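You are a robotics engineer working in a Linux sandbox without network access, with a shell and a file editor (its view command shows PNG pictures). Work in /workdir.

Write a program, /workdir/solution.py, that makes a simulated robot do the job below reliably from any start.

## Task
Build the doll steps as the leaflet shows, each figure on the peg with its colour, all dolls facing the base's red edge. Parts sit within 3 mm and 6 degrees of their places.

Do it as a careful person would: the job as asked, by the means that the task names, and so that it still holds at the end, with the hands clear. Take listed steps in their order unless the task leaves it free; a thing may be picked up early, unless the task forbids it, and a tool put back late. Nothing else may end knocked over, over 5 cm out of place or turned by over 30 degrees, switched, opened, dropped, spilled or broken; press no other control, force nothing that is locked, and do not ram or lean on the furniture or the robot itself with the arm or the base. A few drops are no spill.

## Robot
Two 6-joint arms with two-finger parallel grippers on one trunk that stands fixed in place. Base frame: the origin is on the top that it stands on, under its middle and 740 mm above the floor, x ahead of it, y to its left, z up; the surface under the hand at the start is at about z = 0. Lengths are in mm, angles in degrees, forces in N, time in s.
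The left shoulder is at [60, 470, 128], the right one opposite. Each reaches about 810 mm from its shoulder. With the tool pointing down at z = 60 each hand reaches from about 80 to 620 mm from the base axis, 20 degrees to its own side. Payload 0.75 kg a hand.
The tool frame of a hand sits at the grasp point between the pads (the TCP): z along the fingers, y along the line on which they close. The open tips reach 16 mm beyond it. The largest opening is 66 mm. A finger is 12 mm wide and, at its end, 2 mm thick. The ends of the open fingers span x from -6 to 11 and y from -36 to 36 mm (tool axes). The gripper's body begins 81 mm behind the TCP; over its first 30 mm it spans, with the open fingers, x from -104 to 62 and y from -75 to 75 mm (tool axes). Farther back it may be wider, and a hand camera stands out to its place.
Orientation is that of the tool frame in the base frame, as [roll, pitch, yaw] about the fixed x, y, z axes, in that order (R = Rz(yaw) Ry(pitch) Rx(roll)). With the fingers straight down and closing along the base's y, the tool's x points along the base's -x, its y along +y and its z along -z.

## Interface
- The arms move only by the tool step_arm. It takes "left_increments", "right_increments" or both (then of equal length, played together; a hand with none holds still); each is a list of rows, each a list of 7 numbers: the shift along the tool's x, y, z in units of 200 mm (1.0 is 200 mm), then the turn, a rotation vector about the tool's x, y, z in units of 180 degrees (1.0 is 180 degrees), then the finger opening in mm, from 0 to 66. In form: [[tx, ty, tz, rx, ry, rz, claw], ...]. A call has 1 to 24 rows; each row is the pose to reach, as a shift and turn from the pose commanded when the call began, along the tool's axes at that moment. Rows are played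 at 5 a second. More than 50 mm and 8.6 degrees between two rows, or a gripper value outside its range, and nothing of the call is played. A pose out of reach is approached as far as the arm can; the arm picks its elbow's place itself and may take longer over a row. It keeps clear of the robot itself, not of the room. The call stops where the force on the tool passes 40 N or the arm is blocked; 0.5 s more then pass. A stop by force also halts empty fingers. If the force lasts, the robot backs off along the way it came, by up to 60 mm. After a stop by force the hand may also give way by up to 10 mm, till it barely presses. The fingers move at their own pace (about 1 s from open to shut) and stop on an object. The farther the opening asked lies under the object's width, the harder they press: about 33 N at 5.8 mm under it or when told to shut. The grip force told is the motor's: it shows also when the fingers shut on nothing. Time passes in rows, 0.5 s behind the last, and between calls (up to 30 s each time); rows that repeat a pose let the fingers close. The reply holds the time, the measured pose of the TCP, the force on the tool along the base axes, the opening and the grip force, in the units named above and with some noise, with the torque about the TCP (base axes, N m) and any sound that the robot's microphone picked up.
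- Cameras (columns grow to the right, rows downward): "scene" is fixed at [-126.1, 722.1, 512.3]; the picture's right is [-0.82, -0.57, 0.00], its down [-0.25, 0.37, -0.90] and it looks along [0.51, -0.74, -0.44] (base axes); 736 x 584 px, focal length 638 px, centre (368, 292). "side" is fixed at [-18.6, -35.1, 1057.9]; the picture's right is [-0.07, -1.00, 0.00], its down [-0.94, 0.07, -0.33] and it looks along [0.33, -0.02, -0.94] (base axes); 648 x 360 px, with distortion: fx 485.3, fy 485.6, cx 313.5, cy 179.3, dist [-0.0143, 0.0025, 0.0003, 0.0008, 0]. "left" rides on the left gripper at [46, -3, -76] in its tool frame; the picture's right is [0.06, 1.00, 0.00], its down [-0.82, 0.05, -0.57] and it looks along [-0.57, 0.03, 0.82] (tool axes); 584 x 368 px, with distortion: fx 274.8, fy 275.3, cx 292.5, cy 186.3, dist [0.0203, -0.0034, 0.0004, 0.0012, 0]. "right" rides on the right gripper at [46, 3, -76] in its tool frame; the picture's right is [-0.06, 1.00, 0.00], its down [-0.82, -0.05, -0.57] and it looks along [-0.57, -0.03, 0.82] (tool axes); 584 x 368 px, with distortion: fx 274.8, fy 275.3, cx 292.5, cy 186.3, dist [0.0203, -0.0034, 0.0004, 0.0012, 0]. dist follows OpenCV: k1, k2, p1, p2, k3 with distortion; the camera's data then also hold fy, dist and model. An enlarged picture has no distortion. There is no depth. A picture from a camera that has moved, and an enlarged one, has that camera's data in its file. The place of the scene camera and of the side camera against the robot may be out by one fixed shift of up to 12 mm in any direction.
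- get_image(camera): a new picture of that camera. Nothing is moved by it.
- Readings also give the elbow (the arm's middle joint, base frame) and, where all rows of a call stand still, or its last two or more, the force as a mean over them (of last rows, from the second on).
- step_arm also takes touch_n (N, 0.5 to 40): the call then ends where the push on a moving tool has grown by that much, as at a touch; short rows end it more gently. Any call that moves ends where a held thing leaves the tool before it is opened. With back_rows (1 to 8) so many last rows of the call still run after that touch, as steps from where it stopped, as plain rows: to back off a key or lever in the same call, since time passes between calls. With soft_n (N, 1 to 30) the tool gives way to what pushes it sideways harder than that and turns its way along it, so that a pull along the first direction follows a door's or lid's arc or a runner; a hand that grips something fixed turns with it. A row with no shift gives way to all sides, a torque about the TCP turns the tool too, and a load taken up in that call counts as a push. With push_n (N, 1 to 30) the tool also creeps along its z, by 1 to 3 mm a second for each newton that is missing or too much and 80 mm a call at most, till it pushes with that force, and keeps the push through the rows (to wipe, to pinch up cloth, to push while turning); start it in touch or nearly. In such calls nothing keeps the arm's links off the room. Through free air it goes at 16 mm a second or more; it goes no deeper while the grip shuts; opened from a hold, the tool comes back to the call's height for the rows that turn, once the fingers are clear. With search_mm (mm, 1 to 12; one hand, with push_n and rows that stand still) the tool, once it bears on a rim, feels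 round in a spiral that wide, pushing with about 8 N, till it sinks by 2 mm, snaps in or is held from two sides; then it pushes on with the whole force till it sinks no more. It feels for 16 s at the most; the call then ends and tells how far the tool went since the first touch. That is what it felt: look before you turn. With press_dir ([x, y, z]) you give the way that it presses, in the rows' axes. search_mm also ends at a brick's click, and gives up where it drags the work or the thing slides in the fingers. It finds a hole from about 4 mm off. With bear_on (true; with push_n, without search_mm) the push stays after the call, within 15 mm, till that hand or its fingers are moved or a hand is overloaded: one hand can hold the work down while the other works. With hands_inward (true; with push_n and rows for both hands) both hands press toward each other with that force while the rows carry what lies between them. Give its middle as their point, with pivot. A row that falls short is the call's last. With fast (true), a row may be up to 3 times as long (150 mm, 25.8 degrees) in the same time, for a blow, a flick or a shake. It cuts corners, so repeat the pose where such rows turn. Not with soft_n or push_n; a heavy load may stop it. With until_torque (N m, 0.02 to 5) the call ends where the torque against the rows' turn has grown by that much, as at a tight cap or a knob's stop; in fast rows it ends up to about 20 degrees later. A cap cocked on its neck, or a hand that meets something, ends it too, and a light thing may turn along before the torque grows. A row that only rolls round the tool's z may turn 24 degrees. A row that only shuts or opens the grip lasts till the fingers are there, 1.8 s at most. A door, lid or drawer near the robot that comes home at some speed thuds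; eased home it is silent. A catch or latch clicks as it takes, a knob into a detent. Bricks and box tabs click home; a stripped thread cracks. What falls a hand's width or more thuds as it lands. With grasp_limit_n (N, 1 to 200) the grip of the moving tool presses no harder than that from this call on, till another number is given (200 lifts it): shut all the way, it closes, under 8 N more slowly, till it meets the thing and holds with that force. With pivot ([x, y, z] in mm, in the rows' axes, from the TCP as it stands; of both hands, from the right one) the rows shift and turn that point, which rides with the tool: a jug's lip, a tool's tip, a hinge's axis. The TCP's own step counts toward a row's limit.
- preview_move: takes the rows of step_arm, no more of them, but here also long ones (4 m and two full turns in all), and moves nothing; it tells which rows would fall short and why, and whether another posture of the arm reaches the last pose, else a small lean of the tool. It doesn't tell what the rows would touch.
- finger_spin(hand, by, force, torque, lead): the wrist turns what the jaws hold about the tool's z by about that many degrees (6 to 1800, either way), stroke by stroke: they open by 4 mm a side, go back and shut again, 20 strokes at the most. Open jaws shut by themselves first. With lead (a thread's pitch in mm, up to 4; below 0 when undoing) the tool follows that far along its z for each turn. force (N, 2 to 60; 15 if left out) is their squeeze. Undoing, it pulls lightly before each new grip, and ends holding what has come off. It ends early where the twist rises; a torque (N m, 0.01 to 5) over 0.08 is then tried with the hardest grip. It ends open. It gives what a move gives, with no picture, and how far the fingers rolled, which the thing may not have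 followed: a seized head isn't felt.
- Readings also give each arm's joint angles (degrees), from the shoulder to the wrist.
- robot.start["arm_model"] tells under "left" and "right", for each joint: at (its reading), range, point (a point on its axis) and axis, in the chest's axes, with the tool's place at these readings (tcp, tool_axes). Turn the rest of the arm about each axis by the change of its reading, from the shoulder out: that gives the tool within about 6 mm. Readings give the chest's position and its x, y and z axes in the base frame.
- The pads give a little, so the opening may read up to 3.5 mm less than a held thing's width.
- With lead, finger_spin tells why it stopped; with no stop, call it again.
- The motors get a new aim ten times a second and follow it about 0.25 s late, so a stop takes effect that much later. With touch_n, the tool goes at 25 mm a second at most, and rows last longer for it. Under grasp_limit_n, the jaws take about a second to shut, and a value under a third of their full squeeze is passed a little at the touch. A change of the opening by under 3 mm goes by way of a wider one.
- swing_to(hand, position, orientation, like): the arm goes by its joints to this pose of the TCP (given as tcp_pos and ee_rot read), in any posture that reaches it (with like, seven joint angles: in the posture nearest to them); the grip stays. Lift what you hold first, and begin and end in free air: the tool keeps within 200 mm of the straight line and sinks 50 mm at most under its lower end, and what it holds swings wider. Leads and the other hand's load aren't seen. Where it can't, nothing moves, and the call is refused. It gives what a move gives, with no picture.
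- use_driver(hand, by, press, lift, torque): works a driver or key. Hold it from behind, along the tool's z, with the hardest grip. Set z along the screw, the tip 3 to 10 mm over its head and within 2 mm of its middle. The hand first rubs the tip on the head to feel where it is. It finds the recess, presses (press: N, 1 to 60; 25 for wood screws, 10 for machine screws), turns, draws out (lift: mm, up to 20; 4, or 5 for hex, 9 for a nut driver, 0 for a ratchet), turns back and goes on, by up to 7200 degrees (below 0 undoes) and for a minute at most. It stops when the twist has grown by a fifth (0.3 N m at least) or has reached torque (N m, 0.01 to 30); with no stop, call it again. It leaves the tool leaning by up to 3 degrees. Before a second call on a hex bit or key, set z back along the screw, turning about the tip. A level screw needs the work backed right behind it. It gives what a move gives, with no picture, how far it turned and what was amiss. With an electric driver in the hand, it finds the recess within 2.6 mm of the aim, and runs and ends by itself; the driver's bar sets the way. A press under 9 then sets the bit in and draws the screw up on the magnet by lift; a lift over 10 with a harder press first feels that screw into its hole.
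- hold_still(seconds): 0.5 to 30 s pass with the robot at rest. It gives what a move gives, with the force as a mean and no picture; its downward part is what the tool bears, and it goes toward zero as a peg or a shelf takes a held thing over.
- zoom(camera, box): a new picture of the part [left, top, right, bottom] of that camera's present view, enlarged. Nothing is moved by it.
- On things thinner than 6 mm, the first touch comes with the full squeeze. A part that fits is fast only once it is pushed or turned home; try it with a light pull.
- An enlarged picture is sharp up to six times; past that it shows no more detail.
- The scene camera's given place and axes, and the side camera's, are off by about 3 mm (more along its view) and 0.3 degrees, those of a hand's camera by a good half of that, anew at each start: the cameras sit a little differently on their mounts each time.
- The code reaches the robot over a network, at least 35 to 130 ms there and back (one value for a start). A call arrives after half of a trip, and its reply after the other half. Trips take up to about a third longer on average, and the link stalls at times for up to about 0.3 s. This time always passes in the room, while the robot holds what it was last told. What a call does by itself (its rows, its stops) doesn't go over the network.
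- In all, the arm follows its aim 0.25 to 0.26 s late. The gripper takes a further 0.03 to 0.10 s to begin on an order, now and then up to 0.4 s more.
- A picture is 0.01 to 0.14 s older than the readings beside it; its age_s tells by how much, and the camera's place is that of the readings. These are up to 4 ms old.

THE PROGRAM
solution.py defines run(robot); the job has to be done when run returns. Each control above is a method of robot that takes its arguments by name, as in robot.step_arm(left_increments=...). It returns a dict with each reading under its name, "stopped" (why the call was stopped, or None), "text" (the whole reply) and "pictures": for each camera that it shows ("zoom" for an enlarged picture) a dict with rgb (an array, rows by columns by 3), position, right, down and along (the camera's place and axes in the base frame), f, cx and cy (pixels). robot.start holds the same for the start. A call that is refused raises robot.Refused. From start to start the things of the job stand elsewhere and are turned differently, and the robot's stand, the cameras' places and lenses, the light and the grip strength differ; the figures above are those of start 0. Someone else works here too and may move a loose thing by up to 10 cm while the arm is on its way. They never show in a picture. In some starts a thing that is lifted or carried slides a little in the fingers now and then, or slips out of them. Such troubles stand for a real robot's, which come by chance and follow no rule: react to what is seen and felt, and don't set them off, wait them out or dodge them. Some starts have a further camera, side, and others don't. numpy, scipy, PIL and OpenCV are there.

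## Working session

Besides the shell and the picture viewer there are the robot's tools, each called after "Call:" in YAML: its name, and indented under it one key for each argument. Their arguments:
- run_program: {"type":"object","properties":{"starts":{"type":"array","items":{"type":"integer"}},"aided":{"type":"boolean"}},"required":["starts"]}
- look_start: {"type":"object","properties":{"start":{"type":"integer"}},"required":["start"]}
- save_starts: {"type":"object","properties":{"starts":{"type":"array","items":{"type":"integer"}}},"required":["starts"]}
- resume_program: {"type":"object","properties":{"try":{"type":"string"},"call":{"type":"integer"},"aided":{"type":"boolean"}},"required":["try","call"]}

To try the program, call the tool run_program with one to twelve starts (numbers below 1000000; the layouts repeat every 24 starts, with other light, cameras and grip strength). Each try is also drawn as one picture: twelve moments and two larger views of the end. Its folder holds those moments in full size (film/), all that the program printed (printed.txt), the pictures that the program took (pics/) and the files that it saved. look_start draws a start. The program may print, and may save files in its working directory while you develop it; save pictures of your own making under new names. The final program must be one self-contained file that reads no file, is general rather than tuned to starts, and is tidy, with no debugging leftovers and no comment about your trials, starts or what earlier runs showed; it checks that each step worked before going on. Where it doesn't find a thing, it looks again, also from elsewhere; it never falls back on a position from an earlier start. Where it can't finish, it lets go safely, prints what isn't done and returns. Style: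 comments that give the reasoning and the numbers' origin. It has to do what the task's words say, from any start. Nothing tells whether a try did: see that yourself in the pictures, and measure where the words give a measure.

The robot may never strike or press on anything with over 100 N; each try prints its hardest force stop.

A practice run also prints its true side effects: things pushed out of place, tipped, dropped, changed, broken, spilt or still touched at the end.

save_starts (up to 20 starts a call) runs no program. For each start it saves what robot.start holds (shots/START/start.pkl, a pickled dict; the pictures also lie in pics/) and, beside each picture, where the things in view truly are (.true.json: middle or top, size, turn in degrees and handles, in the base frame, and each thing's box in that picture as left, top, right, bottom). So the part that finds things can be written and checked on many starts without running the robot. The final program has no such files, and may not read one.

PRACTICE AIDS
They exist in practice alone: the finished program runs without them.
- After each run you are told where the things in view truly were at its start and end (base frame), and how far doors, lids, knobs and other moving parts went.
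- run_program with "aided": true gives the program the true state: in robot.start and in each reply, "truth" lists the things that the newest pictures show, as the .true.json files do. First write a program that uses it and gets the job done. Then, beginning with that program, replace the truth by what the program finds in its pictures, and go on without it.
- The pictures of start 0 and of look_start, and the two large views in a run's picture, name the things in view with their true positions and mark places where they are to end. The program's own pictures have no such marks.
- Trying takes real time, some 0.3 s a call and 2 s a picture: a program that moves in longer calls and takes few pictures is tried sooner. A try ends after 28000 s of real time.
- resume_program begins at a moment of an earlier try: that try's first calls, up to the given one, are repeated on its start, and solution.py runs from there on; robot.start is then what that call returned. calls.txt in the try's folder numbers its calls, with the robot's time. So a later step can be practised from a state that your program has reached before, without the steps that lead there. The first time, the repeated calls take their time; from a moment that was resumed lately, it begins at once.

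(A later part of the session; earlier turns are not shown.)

```bash
cd /workdir; cat src/c_arm.py src/e_parts.py
```

```text
from b_shape import *

# --------------------------------------------------------------------------------------
# The arms. Link lengths and joint ranges are those of robot.start["arm_model"]; the
# ranges are drawn in by a few degrees, so that the soft joints never lean on a stop.
# --------------------------------------------------------------------------------------
UPPER, BEND, FORE, HAND = np.hypot(300, 59.55), np.arctan2(59.55, 300), 300.0, 199.7
LOWEST = np.array([-170, -100, 22, -170, 12, -170]) * DEG
HIGHEST = np.array([170, 67, 165, 170, 123, 170]) * DEG
OPEN = 66.0
# What may be wrong between the readings and the camera: six joint zeros, the camera's
# seat, the joints' give under their load (per N m), and the seat of the whole arm.
ARM_SPREAD = np.r_[np.full(6, 3 * DEG), spread(0.4, 0.2), np.array([0, 0.3, 0.5, 1, 1, 1]) * DEG,
                   spread(1.5, 0.2)]
# How far each joint comes to rest from its aim, by friction and sag, and how much more per N m of
# its load: after it has turned toward lower angles, and after it has turned toward higher ones.
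LAG = np.array([[[0.11, 0.35, 0.3, 0.16, 0.21, 0.14], [0, 0.205, 0.17, 0.6, 0.3, 0]],
                [[-0.16, -0.15, 0, -0.1, -0.14, -0.19], [0, 0.055, 0, 0.6, 0.3, 0]]]) * DEG
# A joint that rests farther from its aim than this is blocked; the wrist is the softest.
GIVE = np.array([3, 3, 3, 4.5, 4.5, 6]) * DEG
# The hand as balls (x, y, z, radius) in the tool frame; a finger's y counts from its pad.
FINGER = np.array([(x, r, z, r) for z, r, xs in (
    (14.5, 1.5, (-2, 3, 8)), (8, 2.7, (-3.5, 3, 9.5)), (-1, 4.5, (-4.5, 3, 10.5)), (-13, 6.7, (-6, 12)),
    (-27, 9.5, (-8.5, 14.5)), (-45, 12.5, (-12, 18)), (-65, 12.5, (-9, 15))) for x in xs])
PALM = np.array([(x, y, -91, 17) for x in (-9, 19) for y in (-61, -37, -12, 12, 37, 61)]
                + [(50, 0, -86, 17)] + [(x, 0, -124, 29) for x in (-40, -65, -91)]
                + [(0, 0, z, 42) for z in (-135, -170, -205)], float)
# T is the tool's pose in the part's frame; width is what the shut fingers should read, and they
# come down opened to opening. A round part is first thought of as turned by spin about its axis.
Grasp = namedtuple("Grasp", "cost T width opening spin", defaults=[0.0])


class Trouble(Exception):
    """A step did not go as planned; the caller looks again and tries anew."""


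class NoWay(Trouble):
    """A move could not be planned, so it was not made."""


def read_pose(reply, name):
    turn = Rotation.from_euler("xyz", reply[name + "_ee_rot"], degrees=True)
    return pose(turn.as_matrix(), reply[name + "_tcp_pos"])


def hand_balls(width):
    finger = FINGER + [0, width / 2, 0, 0]
    return np.vstack([finger, finger * [1, -1, 1, 1], PALM])


@cache
def guard_shape():
    """Where the robot's own guard stops a hand, as preview_move tells it: by the trunk and the arms' feet."""
    s = Shape().box(BLACK, (-200, 10), (-300, 300), (0, 1000))
    for y in (-470, 470):
        s.disc(BLACK, 66, y, 0, 85, 109).disc(BLACK, 66, y, 85, 113, 63)
    return s.done()


class Arm:
    """One arm. q holds the joints as read and aim the joints as last commanded.

    hand is the tool frame as a Body: where the readings put it once the arm's errors are
    allowed for, corrected by rest, what the latest picture showed beyond that.
    """

    def __init__(self, robot, name):
        self.robot, self.name = robot, name
        self.shoulder = np.array([60, 470.0 if name == "left" else -470.0, 128])
        self.errors, self.rest = np.zeros(len(ARM_SPREAD)), np.eye(4)
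        self.way, self.urge = np.zeros(6, int), np.zeros(6)
        self.hand, self.grip = Body(name, None, np.eye(4)), OPEN
        self.held, self.held_width = None, 0.0
        self.take(robot.start)
        self.aim = self.q

    @property
    def grasp(self):
        """How the hand really holds its part, as last measured."""
        return Grasp(0, inv(self.held.local), self.held_width, self.held_width + 12)

    def take(self, reply):
        self.reading = read_pose(reply, self.name)
        self.q = self.joints(self.reading)
        self.width = reply[self.name + "_grip_width"]
        self.force = np.array(reply[self.name + "_contact_force"])
        self.hand.local = self.tool(self.q)
        return reply

    def links(self, q):
        """The frames of the upper arm at the shoulder, the forearm at the elbow, and the tool."""
        waist = rot_z(q[0])
        upper = pose(waist @ rot_y(q[1] + BEND), self.shoulder)
        fore = pose(waist @ rot_y(q[1] + q[2]), self.shoulder + UPPER * upper[:3, 2])
        R = fore[:3, :3] @ rot_z(q[3]) @ rot_y(q[4]) @ rot_z(q[5])
        return upper, fore, pose(R, fore[:3, 3] + FORE * fore[:3, 2] + HAND * R[:, 2])

    def joints(self, T):
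        """The joints that read as this pose, elbow up; out of reach, the arm is stretched."""
        w = T[:3, 3] - HAND * T[:3, 2] - self.shoulder
        bend = np.arccos(np.clip((w @ w - UPPER ** 2 - FORE ** 2) / (2 * UPPER * FORE), -1, 1))
        lean = np.arctan2(np.hypot(w[0], w[1]), w[2]) - np.arctan2(FORE * np.sin(bend), UPPER + FORE * np.cos(bend))
        waist = np.arctan2(w[1], w[0])
        M = (rot_z(waist) @ rot_y(lean + bend)).T @ T[:3, :3]
        return np.array([waist, lean - BEND, bend + BEND, np.arctan2(M[1, 2], M[0, 2]),
                         np.arccos(np.clip(M[2, 2], -1, 1)), np.arctan2(M[2, 1], -M[2, 0])])

    def load(self, q):
        """The weight's torque on each joint in N m, for links of 0.8, 0.7 and 0.9 kg."""
        upper, fore, tool = self.links(q)
        elbow, wrist = fore[:3, 3], tool[:3, 3] - HAND * tool[:3, 2]
        hand = 0.9 * (tool[:3, :3] @ [-8, 0, 75.0])
        at_elbow = hand + 1.25 * (wrist - elbow)
        at_shoulder = at_elbow + 2.0 * (elbow - self.shoulder)
        pitch = fore[:3, :3] @ rot_z(q[3])[:, 1]
        pairs = ((upper[:, 1], at_shoulder), (fore[:, 1], at_elbow), (fore[:, 2], hand), (pitch, hand),
                 (tool[:, 2], hand))
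        return 9.81e-3 * np.array([0] + [axis[1] * m[0] - axis[0] * m[1] for axis, m in pairs])

    def lag(self, q, way=0):
        """Reading less aim, for joints that last turned down (-1), up (1) or are left alone (0)."""
        down, up = LAG[:, 0] + LAG[:, 1] * self.load(q)
        return (down + up) / 2 + way * (up - down) / 2

    def seat(self, errors):
        return shift(*self.shoulder) @ small(errors[18:24]) @ shift(*-self.shoulder)

    def true(self, q, errors):
        """Where the fingers are at these readings, if the arm has these errors."""
        return self.seat(errors) @ self.links(q + errors[:6] + errors[12:18] * self.load(q))[2]

    def tool(self, q):
        return self.true(q, self.errors) @ self.rest

    def solve(self, T, spare=0.0):
        """The readings that put the fingers at T; None unless each joint has spare degrees left."""
        e = self.errors
        real = self.joints(inv(self.seat(e)) @ T @ inv(self.rest))
        q = real - e[:6]
        if np.any(q < LOWEST - 0.1) or np.any(q > HIGHEST + 0.1) or real[2] < BEND + 5 * DEG:
            return None
        for _ in range(2):
            q = real - e[:6] - e[12:18] * self.load(q)
        return q if np.all((q > LOWEST + spare * DEG) & (q < HIGHEST - spare * DEG)) else None

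    def balls(self, q, width):
        """Balls (x, y, z, radius) round the hand, the forearm and the upper arm."""
        upper, fore, _ = self.links(q + self.errors[:6])
        hand = hand_balls(width)
        along = np.array([[0, 0, z] for z in (50, 100, 150, 200, 250, 300)])
        links = np.vstack([apply(fore, along - [0, 0, 50]), apply(upper, along[2:])])
        return np.vstack([np.c_[apply(self.tool(q), hand[:, :3]), hand[:, 3]], np.c_[links, np.full(10, 37)]])

    def leeway(self, q, width):
        """The hand's room from the guard, which goes by the readings."""
        hand = hand_balls(width)
        return np.min(guard_shape().distance(apply(self.links(q)[2], hand[:, :3])) - hand[:, 3])

    def rows(self, aims):
        """Joint aims as rows of poses, each relative to the present command, if the robot can play them.

        Its guard would cut a move short without a word, and all later rows would then be off.
        """
        origin = inv(self.links(self.aim)[2])
        rows = [[*(six(origin @ self.links(q)[2]) / np.repeat([200, np.pi], 3)).tolist(), self.grip] for q in aims]
        rows = {self.name + "_increments": rows}
        text = self.robot.preview_move(**rows)["text"] if np.any(np.not_equal(aims, self.aim)) else ""
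        if "fall short" in text:
            TRACE("veto", self.name, self.aim / DEG, aims[-1] / DEG, text)
            raise NoWay(f"the {self.name} arm is not allowed there")
        return rows

    def play(self, aims, grip=None):
        """Takes the command through these joint aims, in calls of 24 rows at the most."""
        self.grip = self.grip if grip is None else float(np.clip(grip, 0, OPEN))
        steps = []
        for a, b in zip([self.aim, *aims], aims):
            # A row may move 50 mm and turn 8.6 degrees.
            mm, degrees = gap(self.links(a)[2], self.links(b)[2])
            steps += list(np.linspace(a, b, int(max(mm / 46, degrees / 8)) + 2)[1:])
        for first in range(0, len(steps), 24):
            part = steps[first:first + 24]
            try:
                reply = self.take(self.robot.step_arm(**self.rows(part)))
            except self.robot.Refused as refusal:
                raise Trouble(f"a move of the {self.name} arm was refused: {refusal}") from None
            self.aim = part[-1]
            TRACE("play", self, part, reply)
            if reply["stopped"] or np.any(abs(self.q - self.aim - self.lag(self.q)) > GIVE):
                self.sync()
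                raise Trouble(f"the {self.name} arm {reply['stopped'] or 'fell short of its aim'}")

    def sync(self):
        """After a stop the robot's command is unknown; a swing to where the arm is sets it anew."""
        self.aim = self.q - self.lag(self.q)
        T = self.links(self.aim)[2]
        try:
            self.take(self.robot.swing_to(
                hand=self.name, position=T[:3, 3].tolist(),
                orientation=Rotation.from_matrix(T[:3, :3]).as_euler("xyz", degrees=True).tolist()))
        except self.robot.Refused as refusal:
            print(f"The {self.name} arm goes on from its readings: {refusal}")

    def follow(self, path, grip=None):
        """Takes the joints through these readings, aiming past each by its lag."""
        aims, self.way, self.urge = [], np.zeros(6, int), np.zeros(6)
        for last, q in zip([self.q, *path], path):
            self.way = np.where(abs(q - last) > 0.01 * DEG, np.sign(q - last), self.way).astype(int)
            aims.append(q - self.lag(q, self.way))
        self.play(aims, grip)

    def nudge(self, goal, slack):
        """One small correction toward these readings.

        A joint within its slack is aimed at the middle of its friction, so that it sticks.
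        One that has not followed the last aim is urged harder.
        """
        off = goal - self.q
        way = (np.sign(off) * (abs(off) > slack)).astype(int)
        self.urge = np.clip(self.urge + 0.6 * off, -DEG, DEG) * (way == self.way) * abs(way)
        self.way = way
        self.play([np.where(way, goal, self.q) - self.lag(goal, way) + self.urge])
from d_sight import *

# --------------------------------------------------------------------------------------
# The kit, as measured in enlarged pictures. Each part's frame has its origin in the middle
# of its underside, x to the right as one faces the steps, y to the back and z up.
# --------------------------------------------------------------------------------------
TRAY_TOP, BASE_TOP, GROOVE_FLOOR, SIDE_X = 18.0, 20.0, 12.0, 112.0
STEP_TOPS, STEP_YS, TREAD_TOP, PEG_Y, ARCH_Y = (35.0, 71.0, 107.0), (-54.0, 0.0, 54.0), 8.0, -6.0, 16.5
# A doll's head is a ball, with hair beyond HAIRLINE from the nose, and spots (azimuth, height, radius).
HEAD_Z, HEAD_RADIUS, HAIRLINE = 50.0, 9.6, 68.5 * DEG
SPOTS = ((-23.3, 50.9, 1.15), (23.3, 50.9, 1.15), (0, 53.9, 0.8), (0, 46.1, 1.1))
TREADS = {"green tread": (GREEN, {YELLOW: -84, BLUE: -28, PINK: 28, WHITE: 84}),
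          "yellow tread": (YELLOW, {PURPLE: -66, GREEN: 0, ORANGE: 66}),
          "red tread": (RED, {RED: -66, GREY: 0, BLACK: 66})}

FIGURES = {"blue": BLUE, "purple": PURPLE, "pink": PINK, "orange": ORANGE, "yellow": YELLOW, "grey": GREY,
           "green": GREEN, "white": WHITE, "red": RED, "black": BLACK}
# Where the tray's racks hold the parts, in the tray's frame.
RACKS = {"first side": (185, 92, 18), "second side": (240, 92, 18), "green tread": (-295, 66, 27),
         "yellow tread": (-295, -102, 27), "red tread": (-295, -18, 27), "arch": (-295, 145.3, 29)}


def tray_shape():
    s = Shape().box(WOOD, (-429, 429), (-142, 178.5), (0, TRAY_TOP - 0.5))
    s.box(FELT, (-423.7, 423.7), (-136.7, 173.2), (TRAY_TOP - 1, TRAY_TOP))
    for k in (-1, 1):
        for x in (185, 240):
            s.box(WOOD, (x + 5 * k, x + 13 * k), (42, 142), (TRAY_TOP, TRAY_TOP + 9))
        for y in (66, -18, -102):
            s.box(WOOD, (-295 + 66 * k, -295 + 74 * k), (y - 21, y + 19), (TRAY_TOP, TRAY_TOP + 9))
        s.box(WOOD, (-295 + 100 * k, -295 + 124 * k), (133.3, 157.3), (TRAY_TOP, TRAY_TOP + 11))
    return s.done()


def base_shape():
    s = Shape().box(RED, (-128, 128), (-93, -82.7), (0, BASE_TOP))
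    s.box(WOOD, (-128, 128), (-82.7, -81.6), (0, BASE_TOP)).box(WOOD, (-128, 128), (81.6, 93), (0, BASE_TOP))
    s.box(WOOD, (-107, 107), (-81.6, 81.6), (0, BASE_TOP))
    for k in (-1, 1):
        s.box(WOOD, (107 * k, 117 * k), (-81.6, 81.6), (0, GROOVE_FLOOR))
        s.box(WOOD, (117 * k, 128 * k), (-81.6, 81.6), (0, BASE_TOP))
    return s.done()


def side_shape():
    s = Shape()
    for y, top in zip(STEP_YS, STEP_TOPS):
        s.box(PALE, (-4.5, 4.5), (y - 27, y + 27), (0, top))
        s.lathe(0, y + PEG_Y, [(top, 3, PALE), (top + 9, 3, PALE), (top + 12, 1.7, PALE)])
    return s.done()


def tread_shape(paint, discs):
    top = TREAD_TOP
    s = Shape().box(paint, (-124, 124), (-26, 26), (0, top))
    for colour, x in discs.items():
        s.disc(WHITE, x, PEG_Y, top, top + 0.02, 19.5).disc(colour, x, PEG_Y, top + 0.02, top + 0.04, 18)
        s.lathe(x, PEG_Y, [(top, 4, PEG), (top + 5.5, 4, PEG), (top + 8, 2.8, PEG)])
    for x in (-SIDE_X, SIDE_X):
        for y in (PEG_Y, ARCH_Y) if paint == RED else (PEG_Y,):
            s.disc(HOLE, x, y, top, top + 0.02, 3.5)
    return s.done()


def doll_shape(paint):
    hem = {YELLOW: RED, WHITE: RED, ORANGE: GREEN, PINK: GREEN}.get(paint, YELLOW)
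    body = [(0, 14.6, paint), (1.5, 15, hem), (5.5, 15, paint), (10, 14.9, paint), (15, 13.9, paint),
            (20, 12.7, paint), (28, 9, paint), (30, 8.7, paint), (35, 10.3, paint), (40, 9, paint)]
    head = [(HEAD_Z + 9.8 * np.sin(a), 9.8 * np.cos(a), HEAD) for a in np.array([-62, -40, -14, 14, 42, 66, 88]) * DEG]
    if paint in (RED, BLACK):
        head[4:] = [(56.3, 7.4, YELLOW), (59, 7.9, YELLOW), (69, 0.9, YELLOW)]
    # The arms, which the model lacks, hide the outline from the waist to the shoulders.
    return Shape().lathe(0, 0, body + head).done(vague=(25, 41))


def pot_shape():
    # The collar of leaves is lobed, so its outline says nothing, and the belly and the coconut show through.
    return Shape().lathe(0, 0, [
        (0, 12, GREY), (6, 14.6, GREY), (12, 16.7, RED), (16.1, 17, GREY), (19, 16.4, GREY), (26, 12.4, LEAF),
        (29.5, 8, LEAF), (33.5, 11.7, LEAF), (33.5, 9.5, LEAF), (40, 12, LEAF), (46, 13, LEAF),
        (46, 9.4, BROWN), (51, 7.9, BROWN), (60, 1.1, BROWN)]).done(vague=(27, 49))


def arch_line(angle):
    """The middle of the arch's band, which is half an ellipse."""
    return np.array([SIDE_X * np.cos(angle), 0, 29.5 + 64 * np.sin(angle)])


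def arch_shape():
    s = Shape()
    for x in (-SIDE_X, SIDE_X):
        s.box(ORANGE, (x - 10.5, x + 10.5), (-6.5, 6.5), (0, 10))
        s.box(ORANGE, (x - 9, x + 9), (-4, 4), (10, 29.5))
        s.lathe(x, 0, [(-7, 2, PALE), (-5, 3, PALE), (0, 3, PALE)])
    line = [arch_line(a) for a in np.linspace(0, np.pi, 25)]
    for p, q in zip(line, line[1:]):
        half = np.linalg.norm(q - p) / 2 + 0.3
        s.box(ORANGE, (-9, 9), (-4, 4), (-half, half), pose(rot_y(np.arctan2(*(q - p)[::2])), (p + q) / 2))
    return s.done()


def leaflet_shape():
    """An A3 sheet on a board."""
    return Shape().box(WHITE, (-210, 210), (0, 1), (0, 297)).done()


def slab_shape(xs, ys, top):
    return Shape().box(WOOD, xs, ys, (0, top)).done()


def room_shape():
    """The table, the wall behind it, the camera pole and the arms' own feet, in the base frame."""
    s = Shape().box(WOOD, (-100, 900), (-660, 660), (-40, 0)).box(WHITE, (715, 900), (-900, 900), (0, 1000))
    s.disc(BLACK, 0, 0, 0, 1000, 55)
    for y in (-470, 470):
        s.lathe(60, y, [(0, 105, BLACK), (16, 105, BLACK), (16, 67, BLACK), (80, 67, BLACK), (80, 58, BLACK),
                        (170, 58, BLACK)])
    return s.done()
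```

```bash
cd /workdir; cat src/g_bench.py src/i_hands.py
```

```text
from f_find import *


def down(p, heading=0.0, tilt=0.0):
    """A tool pose with the fingers tilted from straight down toward the heading (degrees).

    The camera is then on the near side, beneath the hand, and looks the same way.
    """
    return pose(rot_z(heading * DEG) @ rot_y(np.pi - tilt * DEG), p)


class Bench:
    """What stands where, and the moves that keep clear of it."""

    def __init__(self, robot):
        self.arms = self.left, self.right = Arm(robot, "left"), Arm(robot, "right")
        self.room, self.tray = Body("room", room_shape(), np.eye(4)), Body("tray", tray_shape(), np.eye(4))
        self.eyes = Eyes(robot, self.arms, self.tray)
        # Things can be seen and hit; a fog is only a space in which something unseen may stand.
        self.things, self.fog = [], []
        self.rng = np.random.default_rng(0)

    def other(self, arm):
        return self.arms[arm is self.left]

    def balls(self, arm, q, width):
        balls = arm.balls(q, width)
        if arm.held:
            load = arm.held.shape.balls
            balls = np.vstack([balls, np.c_[apply(arm.tool(q) @ arm.held.local, load[:, :3]), load[:, 3]]])
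        return balls

    def room_for(self, balls, ignore=()):
        """Each ball's distance from the nearest thing that stands about, up to 40 mm."""
        points, radius = balls[..., :3].reshape(-1, 3), balls[..., 3].ravel()
        least = np.full(len(points), 40.0)
        for body in [self.room, *self.things, *self.fog]:
            if body not in ignore:
                p = apply(inv(body.T), points)
                beyond = np.maximum(body.shape.lo - p, p - body.shape.hi).max(1)
                i = np.flatnonzero(beyond - radius < least)
                if len(i):
                    least[i] = np.minimum(least[i], body.shape.distance(p[i]) - radius[i])
        return least.reshape(balls.shape[:-1])

    def apart(self, arm, balls):
        """Each ball's distance from the other arm, less 15 mm for both arms' errors and the robot's guard."""
        other = self.other(arm)
        theirs = other.balls(other.q, other.width)
        nearest = (cdist(balls[..., :3].reshape(-1, 3), theirs[:, :3]) - theirs[:, 3]).min(1)
        return nearest.reshape(balls.shape[:-1]) - balls[..., 3] - 15

    def clearance(self, arm, path, width):
        """For each set of readings, how far the arm and its load keep from everything else."""
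        balls = np.array([self.balls(arm, q, width) for q in path])
        room = np.minimum(self.room_for(balls, [arm.held]), self.apart(arm, balls)).min(1)
        return np.minimum(room, [arm.leeway(q, width) for q in path])

    def reach(self, arm, poses, width, ignore=()):
        """The empty hand's least clearance over these poses; far below zero if one is out of reach.

        Only the fingertips are placed to a millimetre, so all else counts as 3 mm thicker.
        """
        path = []
        for T in poses:
            path.append(arm.solve(T, spare=3))
            if path[-1] is None or np.max(abs(path[-1] - path[0])) > 60 * DEG:
                return -100.0
        balls = np.array([arm.balls(q, width) for q in path])
        room = np.min(self.room_for(balls, ignore) - 3 * (balls[..., 3] > 3))
        return min(room, *(arm.leeway(q, width) for q in path))

    def route(self, arm, goal, width):
        """Readings to pass on the way to the goal: straight, over the top, or by a random detour."""
        ends = np.array([arm.q, goal])
        at_ends = self.clearance(arm, ends, width)
        if at_ends[1] < 0:
            raise NoWay(f"no room for the {arm.name} arm")

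        def steps(change):
            """A change of the joints, in steps that move the hand by 12 mm at the most."""
            return np.linalg.norm(change * [1, 1, 0.8, 0.4, 0.4, 0.25], axis=-1) / (1.2 * DEG)

        def clear(stops, margin):
            path = np.vstack([np.linspace(a, b, int(steps(b - a)) + 2)[1:] for a, b in zip(stops, stops[1:])])
            # Near an end that is itself tight, less room will do.
            need = np.minimum(margin, np.min(at_ends - 2 + margin / 12 * steps(path[:, None] - ends), 1))
            return all(np.all(self.clearance(arm, path[k::6], width) >= need[k::6])
                       for k in (3, 0, 5, 1, 4, 2) if k < len(path))

        def above(q, height):
            for back in (0, 0.5, 1):
                T = arm.tool(q)
                inward = unit(arm.shoulder - T[:3, 3]) * [1, 1, 0] * back * height
                raised = arm.solve(shift(*inward) @ shift(0, 0, height) @ T)
                if raised is not None and np.max(abs(raised - q)) < 70 * DEG:
                    return raised
            return q

        def detour(margin):
            """Grows a tree of free moves from each end, mostly upward, till the two can be joined."""
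            trees = [[ends[0]]], [[goal]]
            for k in range(160):
                aim = ends[0] + self.rng.uniform() * (goal - ends[0])
                aim = np.clip(aim + self.rng.normal([0, -20, 5, 0, 0, 0], [20, 20, 25, 30, 25, 50]) * DEG, LOWEST, HIGHEST)
                way = min(trees[k % 2], key=lambda w: steps(w[-1] - aim))
                way = [*way, way[-1] + (aim - way[-1]) * min(1, self.rng.uniform(5, 25) / steps(aim - way[-1]))]
                if clear(way[-2:], margin):
                    trees[k % 2].append(way)
                    back = min(trees[1 - k % 2], key=lambda w: steps(w[-1] - way[-1]))
                    if clear([way[-1], back[-1]], margin):
                        return (way + back[::-1])[::-1 if k % 2 else 1]
            return None

        for margin in (22, 11):
            for heights in ((0, 0), (40, 40), (100, 30), (30, 100), (110, 110), (190, 60), (60, 190), (190, 190)):
                stops = [ends[0], *(above(q, h) for q, h in zip(ends, heights) if h), goal]
                if clear(stops, margin):
                    return stops[1:]
            stops = detour(margin)
            if stops:
                for k in range(len(stops) - 2, 0, -1):
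                    if clear([stops[k - 1], stops[k + 1]], margin):
                        del stops[k]
                TRACE("detour", arm.name, margin, len(stops))
                return stops[1:]
        raise NoWay(f"no clear way for the {arm.name} arm")

    def park(self, arm, pushy=True):
        self.travel(arm, down((270, arm.shoulder[1] * 0.92, 270)), OPEN, pushy)

    def make_room(self, arm, T):
        """Sends the other arm away if it is near where this one is going to work."""
        q = arm.solve(T)
        if q is not None and not self.other(arm).held and self.apart(arm, self.balls(arm, q, OPEN)).min() < 15:
            self.park(self.other(arm))

    def travel(self, arm, T, grip=None, pushy=True):
        """A free move to the tool pose T; if pushy, the other arm makes way when it has to."""
        arm.rest = np.eye(4)
        goal = arm.solve(T)
        if goal is None:
            raise NoWay(f"out of the {arm.name} arm's reach")
        width, other = arm.width if grip is None else max(arm.width, grip), self.other(arm)
        try:
            stops = self.route(arm, goal, width)
        except NoWay:
            if not pushy or other.held:
                raise
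            self.park(other, False)
            stops = self.route(arm, goal, width)
        path = []
        for a, b in zip([arm.q, *stops], stops):
            fine = np.linspace(a, b, 13)
            poses = [arm.links(q)[2] for q in fine]
            rows = np.cumsum([0] + [max(np.divide(gap(A, B), (38, 7))) + 1e-9 for A, B in zip(poses, poses[1:])])
            # Short rows at both ends of a leg ease the hand off and in, and keep corners tight.
            n = int(rows[-1] + 2)
            share = np.cumsum(np.minimum(np.minimum(np.arange(n), np.arange(n)[::-1]) + 0.4, 1))
            path += [a + (b - a) * s for s in np.interp(share / share[-1] * rows[-1], rows, np.linspace(0, 1, 13))]
        arm.follow([*path, goal], grip)

    def course(self, arm, goals, step):
        """The readings along straight moves through these tool poses, step mm apart."""
        poses = []
        for A, B in zip([arm.hand.T, *goals], goals):
            n = int(max(np.divide(gap(A, B), (step, step / 4)))) + 1
            poses += [between(A, B, (k + 1) / n) for k in range(n)]
        path = [arm.solve(T) for T in poses]
        if any(q is None for q in path) or np.max(abs(np.diff([arm.q, *path], axis=0))) > 25 * DEG:
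            raise NoWay(f"out of the {arm.name} arm's reach")
        return path

    def line(self, arm, *goals, step=12.0, within=None):
        """Straight moves through these tool poses, step mm a row; in free air, to within so many mm."""
        path = self.course(arm, goals, step)
        arm.follow([*path, path[-1]])
        TRACE("line", arm.name, (arm.hand.T - goals[-1])[:3, 3], (arm.q - path[-1]) / DEG, arm.force)
        if within:
            self.settle(arm, goals[-1], np.zeros((1, 3)), within, within)

    def stiff(self, arm, goal, marks):
        """Readings that put the marks (tool frame) where the goal has them, with the wrist left still.

        The wrist sticks and slips by half a degree, 2 mm at the fingers, so fine moves are left to
        the three large joints. With two marks, the last joint sets the heading.
        """
        q = arm.solve(goal)
        if q is None:
            raise NoWay(f"out of the {arm.name} arm's reach")
        joints, middle = [0, 1, 2, 5][:2 + len(marks)], marks.mean(0)
        q = np.where(abs(q - arm.q) < 0.6 * DEG, arm.q, q)

        def miss(q):
            T = arm.tool(q)
            return np.r_[apply(T, middle) - apply(goal, middle), yaw_of(T @ inv(goal))][:len(joints)]

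        for _ in range(2):
            now = miss(q)
            J = np.array([miss(q + 1e-5 * np.eye(6)[j]) - now for j in joints]).T / 1e-5
            q[joints] -= np.linalg.solve(J, now)
        return q

    def settle(self, arm, goal, marks, across, up, hover=0.0):
        """Brings the marks to within across mm sideways and up mm in height of their places.

        With hover, the shoulder stays so many mm short, and turning it alone ends the way.
        """
        for attempt in range(10):
            q = self.stiff(arm, goal, marks)
            lever = np.linalg.norm((goal[:3, 3] - arm.shoulder)[:2])
            off = apply(arm.tool(np.r_[arm.q[0], q[1], arm.q[2:]]), marks) - apply(goal, marks)
            q[1] -= hover / lever
            high = (apply(arm.hand.T, marks) - apply(goal, marks))[:, 2].mean() - hover
            TRACE("settle", attempt, off[:, :2].ravel(), round(high, 1))
            # A stubborn joint is not worth more than a few tries, so the demand eases.
            ease = max(1, attempt / 4)
            if np.linalg.norm(off[:, :2], axis=1).max() < across * ease and abs(high) < up * ease:
                break
            arm.nudge(q, np.r_[0.5 * across / lever, 0.6 * up / lever, min(across, up) / 500, 0.01, 0.01, across / 200])

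    def face(self, arm, points, distances, tilts, prefer=None, ignore=()):
        """Moves the open hand to a near place from which its camera sees the most of these points.

        The fingers fill much of the picture, so the points are aimed at the band above the tips.
        prefer gives an extra cost for a heading (radians). Returns the heading chosen.
        """
        view = self.eyes.view(arm, {"rgb": np.zeros((372, 584, 3)), "f": 280.0, "cx": 293, "cy": 188}, OPEN, False)
        other = self.other(arm)
        theirs = other.balls(other.q, other.width)
        middle, options = points.mean(0), []
        for heading, tilt, distance in product(range(-180, 180, 15), tilts, distances):
            T = down(middle, heading, tilt) @ shift(*(distance * np.array([0.2, 0, -0.98]) - view.mount[:3, 3]))
            q = arm.solve(T, spare=4)
            room = -1 if q is None else self.clearance(arm, [q], OPEN)[0]
            if room < 18:
                continue
            camera = T @ view.mount
            eye = camera[:3, 3]
            rays, far = unit(points - eye), np.linalg.norm(points - eye, axis=1)
            seen = view.usable(view.project(apply(inv(camera), points)))
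            seen &= cast([b for b in self.things if b not in ignore], eye, rays)[0] > far - 8
            along = np.clip((theirs[:, :3] - eye) @ rays.T, 0, far)
            passing = np.linalg.norm(eye + along[..., None] * rays - theirs[:, None, :3], axis=2)
            seen &= np.all(passing > theirs[:, 3:] + 4, axis=0)
            cost = 8 * (1 - seen.mean()) + distance / 100 + 0.4 * np.max(abs(q - arm.q)) + max(30 - room, 0) / 20
            if seen.any():
                options.append((cost + (prefer(heading * DEG) if prefer else 0), T, heading, tilt, distance, seen.mean()))
        for _, T, heading, *why in sorted(options, key=lambda o: o[0])[:5]:
            TRACE("face", arm.name, heading, why)
            try:
                self.travel(arm, T, OPEN, False)
                return heading * DEG
            except NoWay:
                pass
        raise NoWay(f"no place for the {arm.name} arm to look from")
from g_bench import *

# A part goes depth mm down into its joint, once its marks are within across mm of their places.
# A side has half a millimetre of play each way and no taper. It enters with its front end dipped and
# 1.5 mm short of the groove's end, and slides up to that as it is levelled.
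# The other hand's camera sees that best when it looks along watch (degrees from the part's x).
Joint = namedtuple("Joint", "depth marks across watch")
JOINTS = {"side": Joint(BASE_TOP - GROOVE_FLOOR, np.array([(0, -81, 0), (0, 81, 0)]), 0.5, None),
          "tread": Joint(12, np.array([(-SIDE_X, PEG_Y, 0), (SIDE_X, PEG_Y, 0)]), 0.7, 90),
          "arch": Joint(7, np.array([(-SIDE_X, 0, -7), (SIDE_X, 0, -7)]), 0.7, 90),
          "doll": Joint(8, np.zeros((1, 3)), 0.6, 0), "pot": Joint(8, np.zeros((1, 3)), 0.6, 0)}
# The hand comes in from, and goes back by, so many mm along its fingers.
BACK = shift(0, 0, -55)
# A part is lifted so many mm straight up, which clears the racks, the pegs and the tray's rim.
LIFT = 35.0


class Part(Body):
    """A piece of the kit. kind is base, side, tread, arch, doll or pot."""

    def __init__(self, name, kind, shape):
        super().__init__(name, shape, np.eye(4))
        self.kind, self.seated, self.figure = kind, False, kind in ("doll", "pot")
        self.yaw_doubt, self.taken_from = np.pi * (kind == "doll"), None
        # The share of its edge points that a picture has to bear out; black hair hides some.
        self.share = 0.45 if self.figure else 0.6

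    @property
    def upright(self):
        return self.T[2, 2] > np.cos(20 * DEG)

    @property
    def middle(self):
        return apply(self.T, self.shape.centre)

    def corners(self, margin=0.0):
        return apply(self.T, list(product(*zip(self.shape.lo - margin, self.shape.hi + margin))))

    def spin(self, angle):
        self.local = self.local @ flat(0, 0, 0, angle)


class Hands(Bench):
    """Looking at, taking and setting down single parts."""

    def usual_doubt(self, part):
        if part.parent in (a.hand for a in self.arms):
            if part.kind == "base":
                return part.doubt(shift(*part.parent.T[:3, 3]), (2, 2, 1), (0.5, 0.5, 4))
            return part.doubt(part.parent.T, (1.5, 0.7, 1.5), (1.5, 2, 1))
        if part.seated and not part.figure:
            # The joints have half a millimetre of play, in which the upright parts can lean.
            return part.doubt(part.T, (0.3, 0.3, 0.2), (0.6 * (part.kind == "arch"), 0.6 * (part.kind == "side"), 0.1))
        if not part.upright:
            return part.level_doubt(2.5, 4, 1.5, 3)
        return part.level_doubt(2.5, 0) if part.figure else part.level_doubt(1.5, 0.7)

    def measure(self, views, doubts=None):
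        """Fits the large parts in view, and those that have a doubt given (None for the usual one)."""
        parts = [b for b in self.things if isinstance(b, Part) and not b.figure]
        free = {b: self.usual_doubt(b) for b in parts if any(in_sight(v, b) for v in views)}
        free.update({b: self.usual_doubt(b) if d is None else d for b, d in (doubts or {}).items()})
        result = self.eyes.locate(views, free, [self.tray, *free], self.things)
        TRACE("fit", views, result)
        return result

    def retrace(self, views, part):
        """A held part may have slid along the pads, mostly down, and turned round the line on which they close."""
        hand, start = part.parent.T, part.local
        tries = [(3, start)]
        for drop in (0, -8, 10, 20, 30):
            part.local = shift(*drop * hand[2, :3] * [-1, 0, -1]) @ start
            for mm, degrees in (((5, 1, 5), (4, 12, 3)), (1, 2)):
                result = fit(views, {part: part.doubt(hand, mm, degrees)}, [part], self.things)
            tries.append((result.seen[part] * (result.support[part] - 0.35), part.local))
        part.local = max(tries, key=lambda t: t[0])[1]

    def confirm(self, views, part, doubt=None):
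        """Measures the part, which has to be about where it is thought to be."""
        held = any(part is a.held for a in self.arms)
        result = self.measure(views, {part: doubt})
        if not result.shows(part, part.share):
            if held and part.kind != "base":
                self.retrace(views, part)
            else:
                self.measure(views, {part: 3 * self.usual_doubt(part)})
            result = self.measure(views, {part: None})
        # A held part may show only edge-on; while the fingers have not shut, it is still between them.
        if not held and not result.shows(part, part.share):
            raise Trouble(f"the {part.name} is not where it was")
        return result

    def read_face(self, arm, doll):
        """Measures a doll and its heading in an enlarged picture."""
        view = self.eyes.snap(arm, doll.corners(6))
        self.confirm([view], doll)
        if doll.kind == "doll":
            turn, doubt = facing(doll, view, [b for b in self.things if b is not doll])
            # A look at the back of the head does not replace a good one at the face that agrees with it.
            if doubt <= doll.yaw_doubt or abs(turn) > 2 * doubt + doll.yaw_doubt:
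                doll.spin(turn)
                doll.yaw_doubt = doubt

    def pick(self, arm, part, grasp, rise=0.0):
        """Grips the part, with a look from above it and another from between the fingers.

        The way down, and up again by rise mm, is first put to the robot's guard, lest the hand be caught below.
        """
        cameras = [a for a in self.arms if a is arm or a.held is part]
        arm.sync()
        self.make_room(arm, part.T @ grasp.T)
        self.travel(arm, part.T @ grasp.T @ BACK, grasp.opening)
        self.confirm([self.eyes.snap(a) for a in cameras], part)
        T = part.T @ grasp.T
        arm.rows([q - arm.lag(q) for q in self.course(arm, [shift(0, 0, -2) @ T, shift(0, 0, rise) @ T], 12)])
        self.line(arm, T @ shift(0, 0, -22), step=10, within=2.0)
        self.line(arm, part.T @ grasp.T, step=8)
        # Someone may have moved the part while the hand came down.
        self.confirm([self.eyes.snap(a) for a in cameras], part)
        self.settle(arm, part.T @ grasp.T, np.zeros((1, 3)), 1.2, 1.5)
        TRACE("at grasp", six(inv(part.T @ grasp.T) @ arm.hand.T) / spread(1, 1))
        arm.play([arm.aim], 0)
        arm.play([arm.aim])
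        TRACE("width", arm.width)
        if not -4.5 < arm.width - grasp.width < 4.5:
            raise Trouble(f"the fingers missed the {part.name}")
        # Shutting centres the part between the pads.
        aside = apply(inv(arm.hand.T) @ part.T, grasp.T[:3, 3])[1]
        part.put(shift(*-aside * arm.hand.T[:3, 1]) @ part.T, arm.hand)
        arm.held, arm.held_width, part.seated = part, arm.width, False

    def lift(self, arm):
        part = arm.held
        self.line(arm, shift(0, 0, 14) @ arm.hand.T, shift(0, 0, LIFT) @ arm.hand.T, step=6)
        self.confirm([self.eyes.snap(arm)], part, part.doubt(arm.hand.T, (2, 1, 2), (3, 3, 1)))
        if part.kind == "doll":
            part.yaw_doubt += 2 * DEG
            self.read_face(arm, part)

    def release(self, arm, parent):
        """Opens by 6 mm a side, which keeps the fingers off the neighbours, and backs off."""
        part, arm.held = arm.held, None
        part.put(part.T, parent)
        arm.play([arm.aim], arm.held_width + 12)
        self.line(arm, arm.hand.T @ shift(0, 0, -20), arm.hand.T @ BACK, step=10)

    def set_down(self, arm, T):
        """Stands or lays the held part on open ground at the pose T."""
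        part = arm.held
        self.make_room(arm, T @ inv(part.local))
        self.travel(arm, shift(0, 0, 30) @ T @ inv(part.local))
        self.confirm([self.eyes.snap(arm)], part)
        self.line(arm, shift(0, 0, 7) @ T @ inv(part.local), step=8, within=2.0)
        # The soft joints take up the last millimetre, so the part is down before it is let go.
        self.line(arm, shift(0, 0, -1) @ T @ inv(part.local), step=2.5)
        self.release(arm, self.tray)
        part.put(shift(*(part.T - T)[:2, 3]) @ T, self.tray)
        self.confirm([self.eyes.snap(arm)], part)

    def insert(self, arm, seat):
        """Lowers the held part into its joint, with both cameras on it. seat() is where it belongs."""
        part, watcher = arm.held, self.other(arm)
        depth, marks, across, watch = JOINTS[part.kind]

        dipped = part.kind == "side"
        entry = shift(0, 1.5, 2) @ pose(rot_x(1.4 * DEG)) if dipped else np.eye(4)

        def hand(height, offset=entry):
            return shift(0, 0, height) @ seat() @ offset @ inv(part.local)

        def miss(offset):
            """How far the marks are beside, and each of them above, their places."""
            off = apply(part.T, marks) - apply(seat() @ offset, marks)
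            return np.linalg.norm(off[:, :2], axis=1).max(), off[:, 2]

        def sight():
            points = np.vstack([apply(seat(), marks), apply(part.T, marks)])
            points = np.vstack([points + np.array(d) for d in product((-22, 22), (-22, 22), (-5, 25))])
            result = self.confirm([self.eyes.snap(arm), self.eyes.snap(watcher, points)], part)
            TRACE("err", part.name, six(inv(seat()) @ part.T) / spread(1, 1))
            if not result.shows(part, 0.35):
                raise Trouble(f"the {part.name} does not show as it should")
            if result.found < 0.45:
                raise Trouble(f"the place for the {part.name} has changed")

        # A tread comes down a little in front of its place, clear of the next step's riser.
        self.make_room(arm, hand(0))
        self.travel(arm, shift(*seat()[:3, 1] * (-8 if part.kind == "tread" else 0)) @ hand(depth + 25))
        rims = np.vstack([apply(seat(), marks) + [0, 0, depth + z] for z in (0, 10)])
        try:
            self.face(watcher, rims, (170, 210, 260, 320), (20, 35, 50, 62), ignore=[part],
                      prefer=None if watch is None else lambda h: abs(wrap(h - yaw_of(seat()) - watch * DEG)))
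        except NoWay:
            print(f"The {part.name} goes in with one camera on it.")
        sight()
        for _ in range(4):
            if self.reach(arm, [hand(depth)], arm.width, [part]) < -2:
                raise NoWay(f"the {part.name} sits too crooked in the fingers")
            self.line(arm, hand(depth + 14), hand(depth + 8), step=6)
            for _ in range(3):
                sight()
                before = arm.q
                self.settle(arm, hand(depth), apply(part.local, marks), across, 1.5, hover=6.5)
                if arm.q is before:
                    break
            beside, above = miss(entry)
            if beside < 3:
                # The shoulder alone takes the part past the rim; from there the joint guides it.
                lever = np.linalg.norm((arm.hand.T[:3, 3] - arm.shoulder)[:2])
                drop = (above.max() - depth + 3) / lever
                arm.follow([arm.q + np.eye(6)[1] * drop * share for share in (0.25, 0.5, 0.7, 0.85, 1)])
                TRACE("entered", six(inv(seat()) @ part.T) / spread(1, 1), arm.force)
                self.line(arm, *[hand(depth - 3, shift(0, -1.5, 0))] * dipped, hand(-1, np.eye(4)), step=2.5)
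                sight()
                beside, above = miss(np.eye(4))
                if beside < 4 and above.max() < 0.5 * depth:
                    return
                TRACE("BLOCKED")
                self.line(arm, shift(0, 0, 12) @ arm.hand.T, step=5)
            else:
                TRACE("ADRIFT", beside)
                arm.sync()
        raise Trouble(f"the {part.name} does not go in")
```

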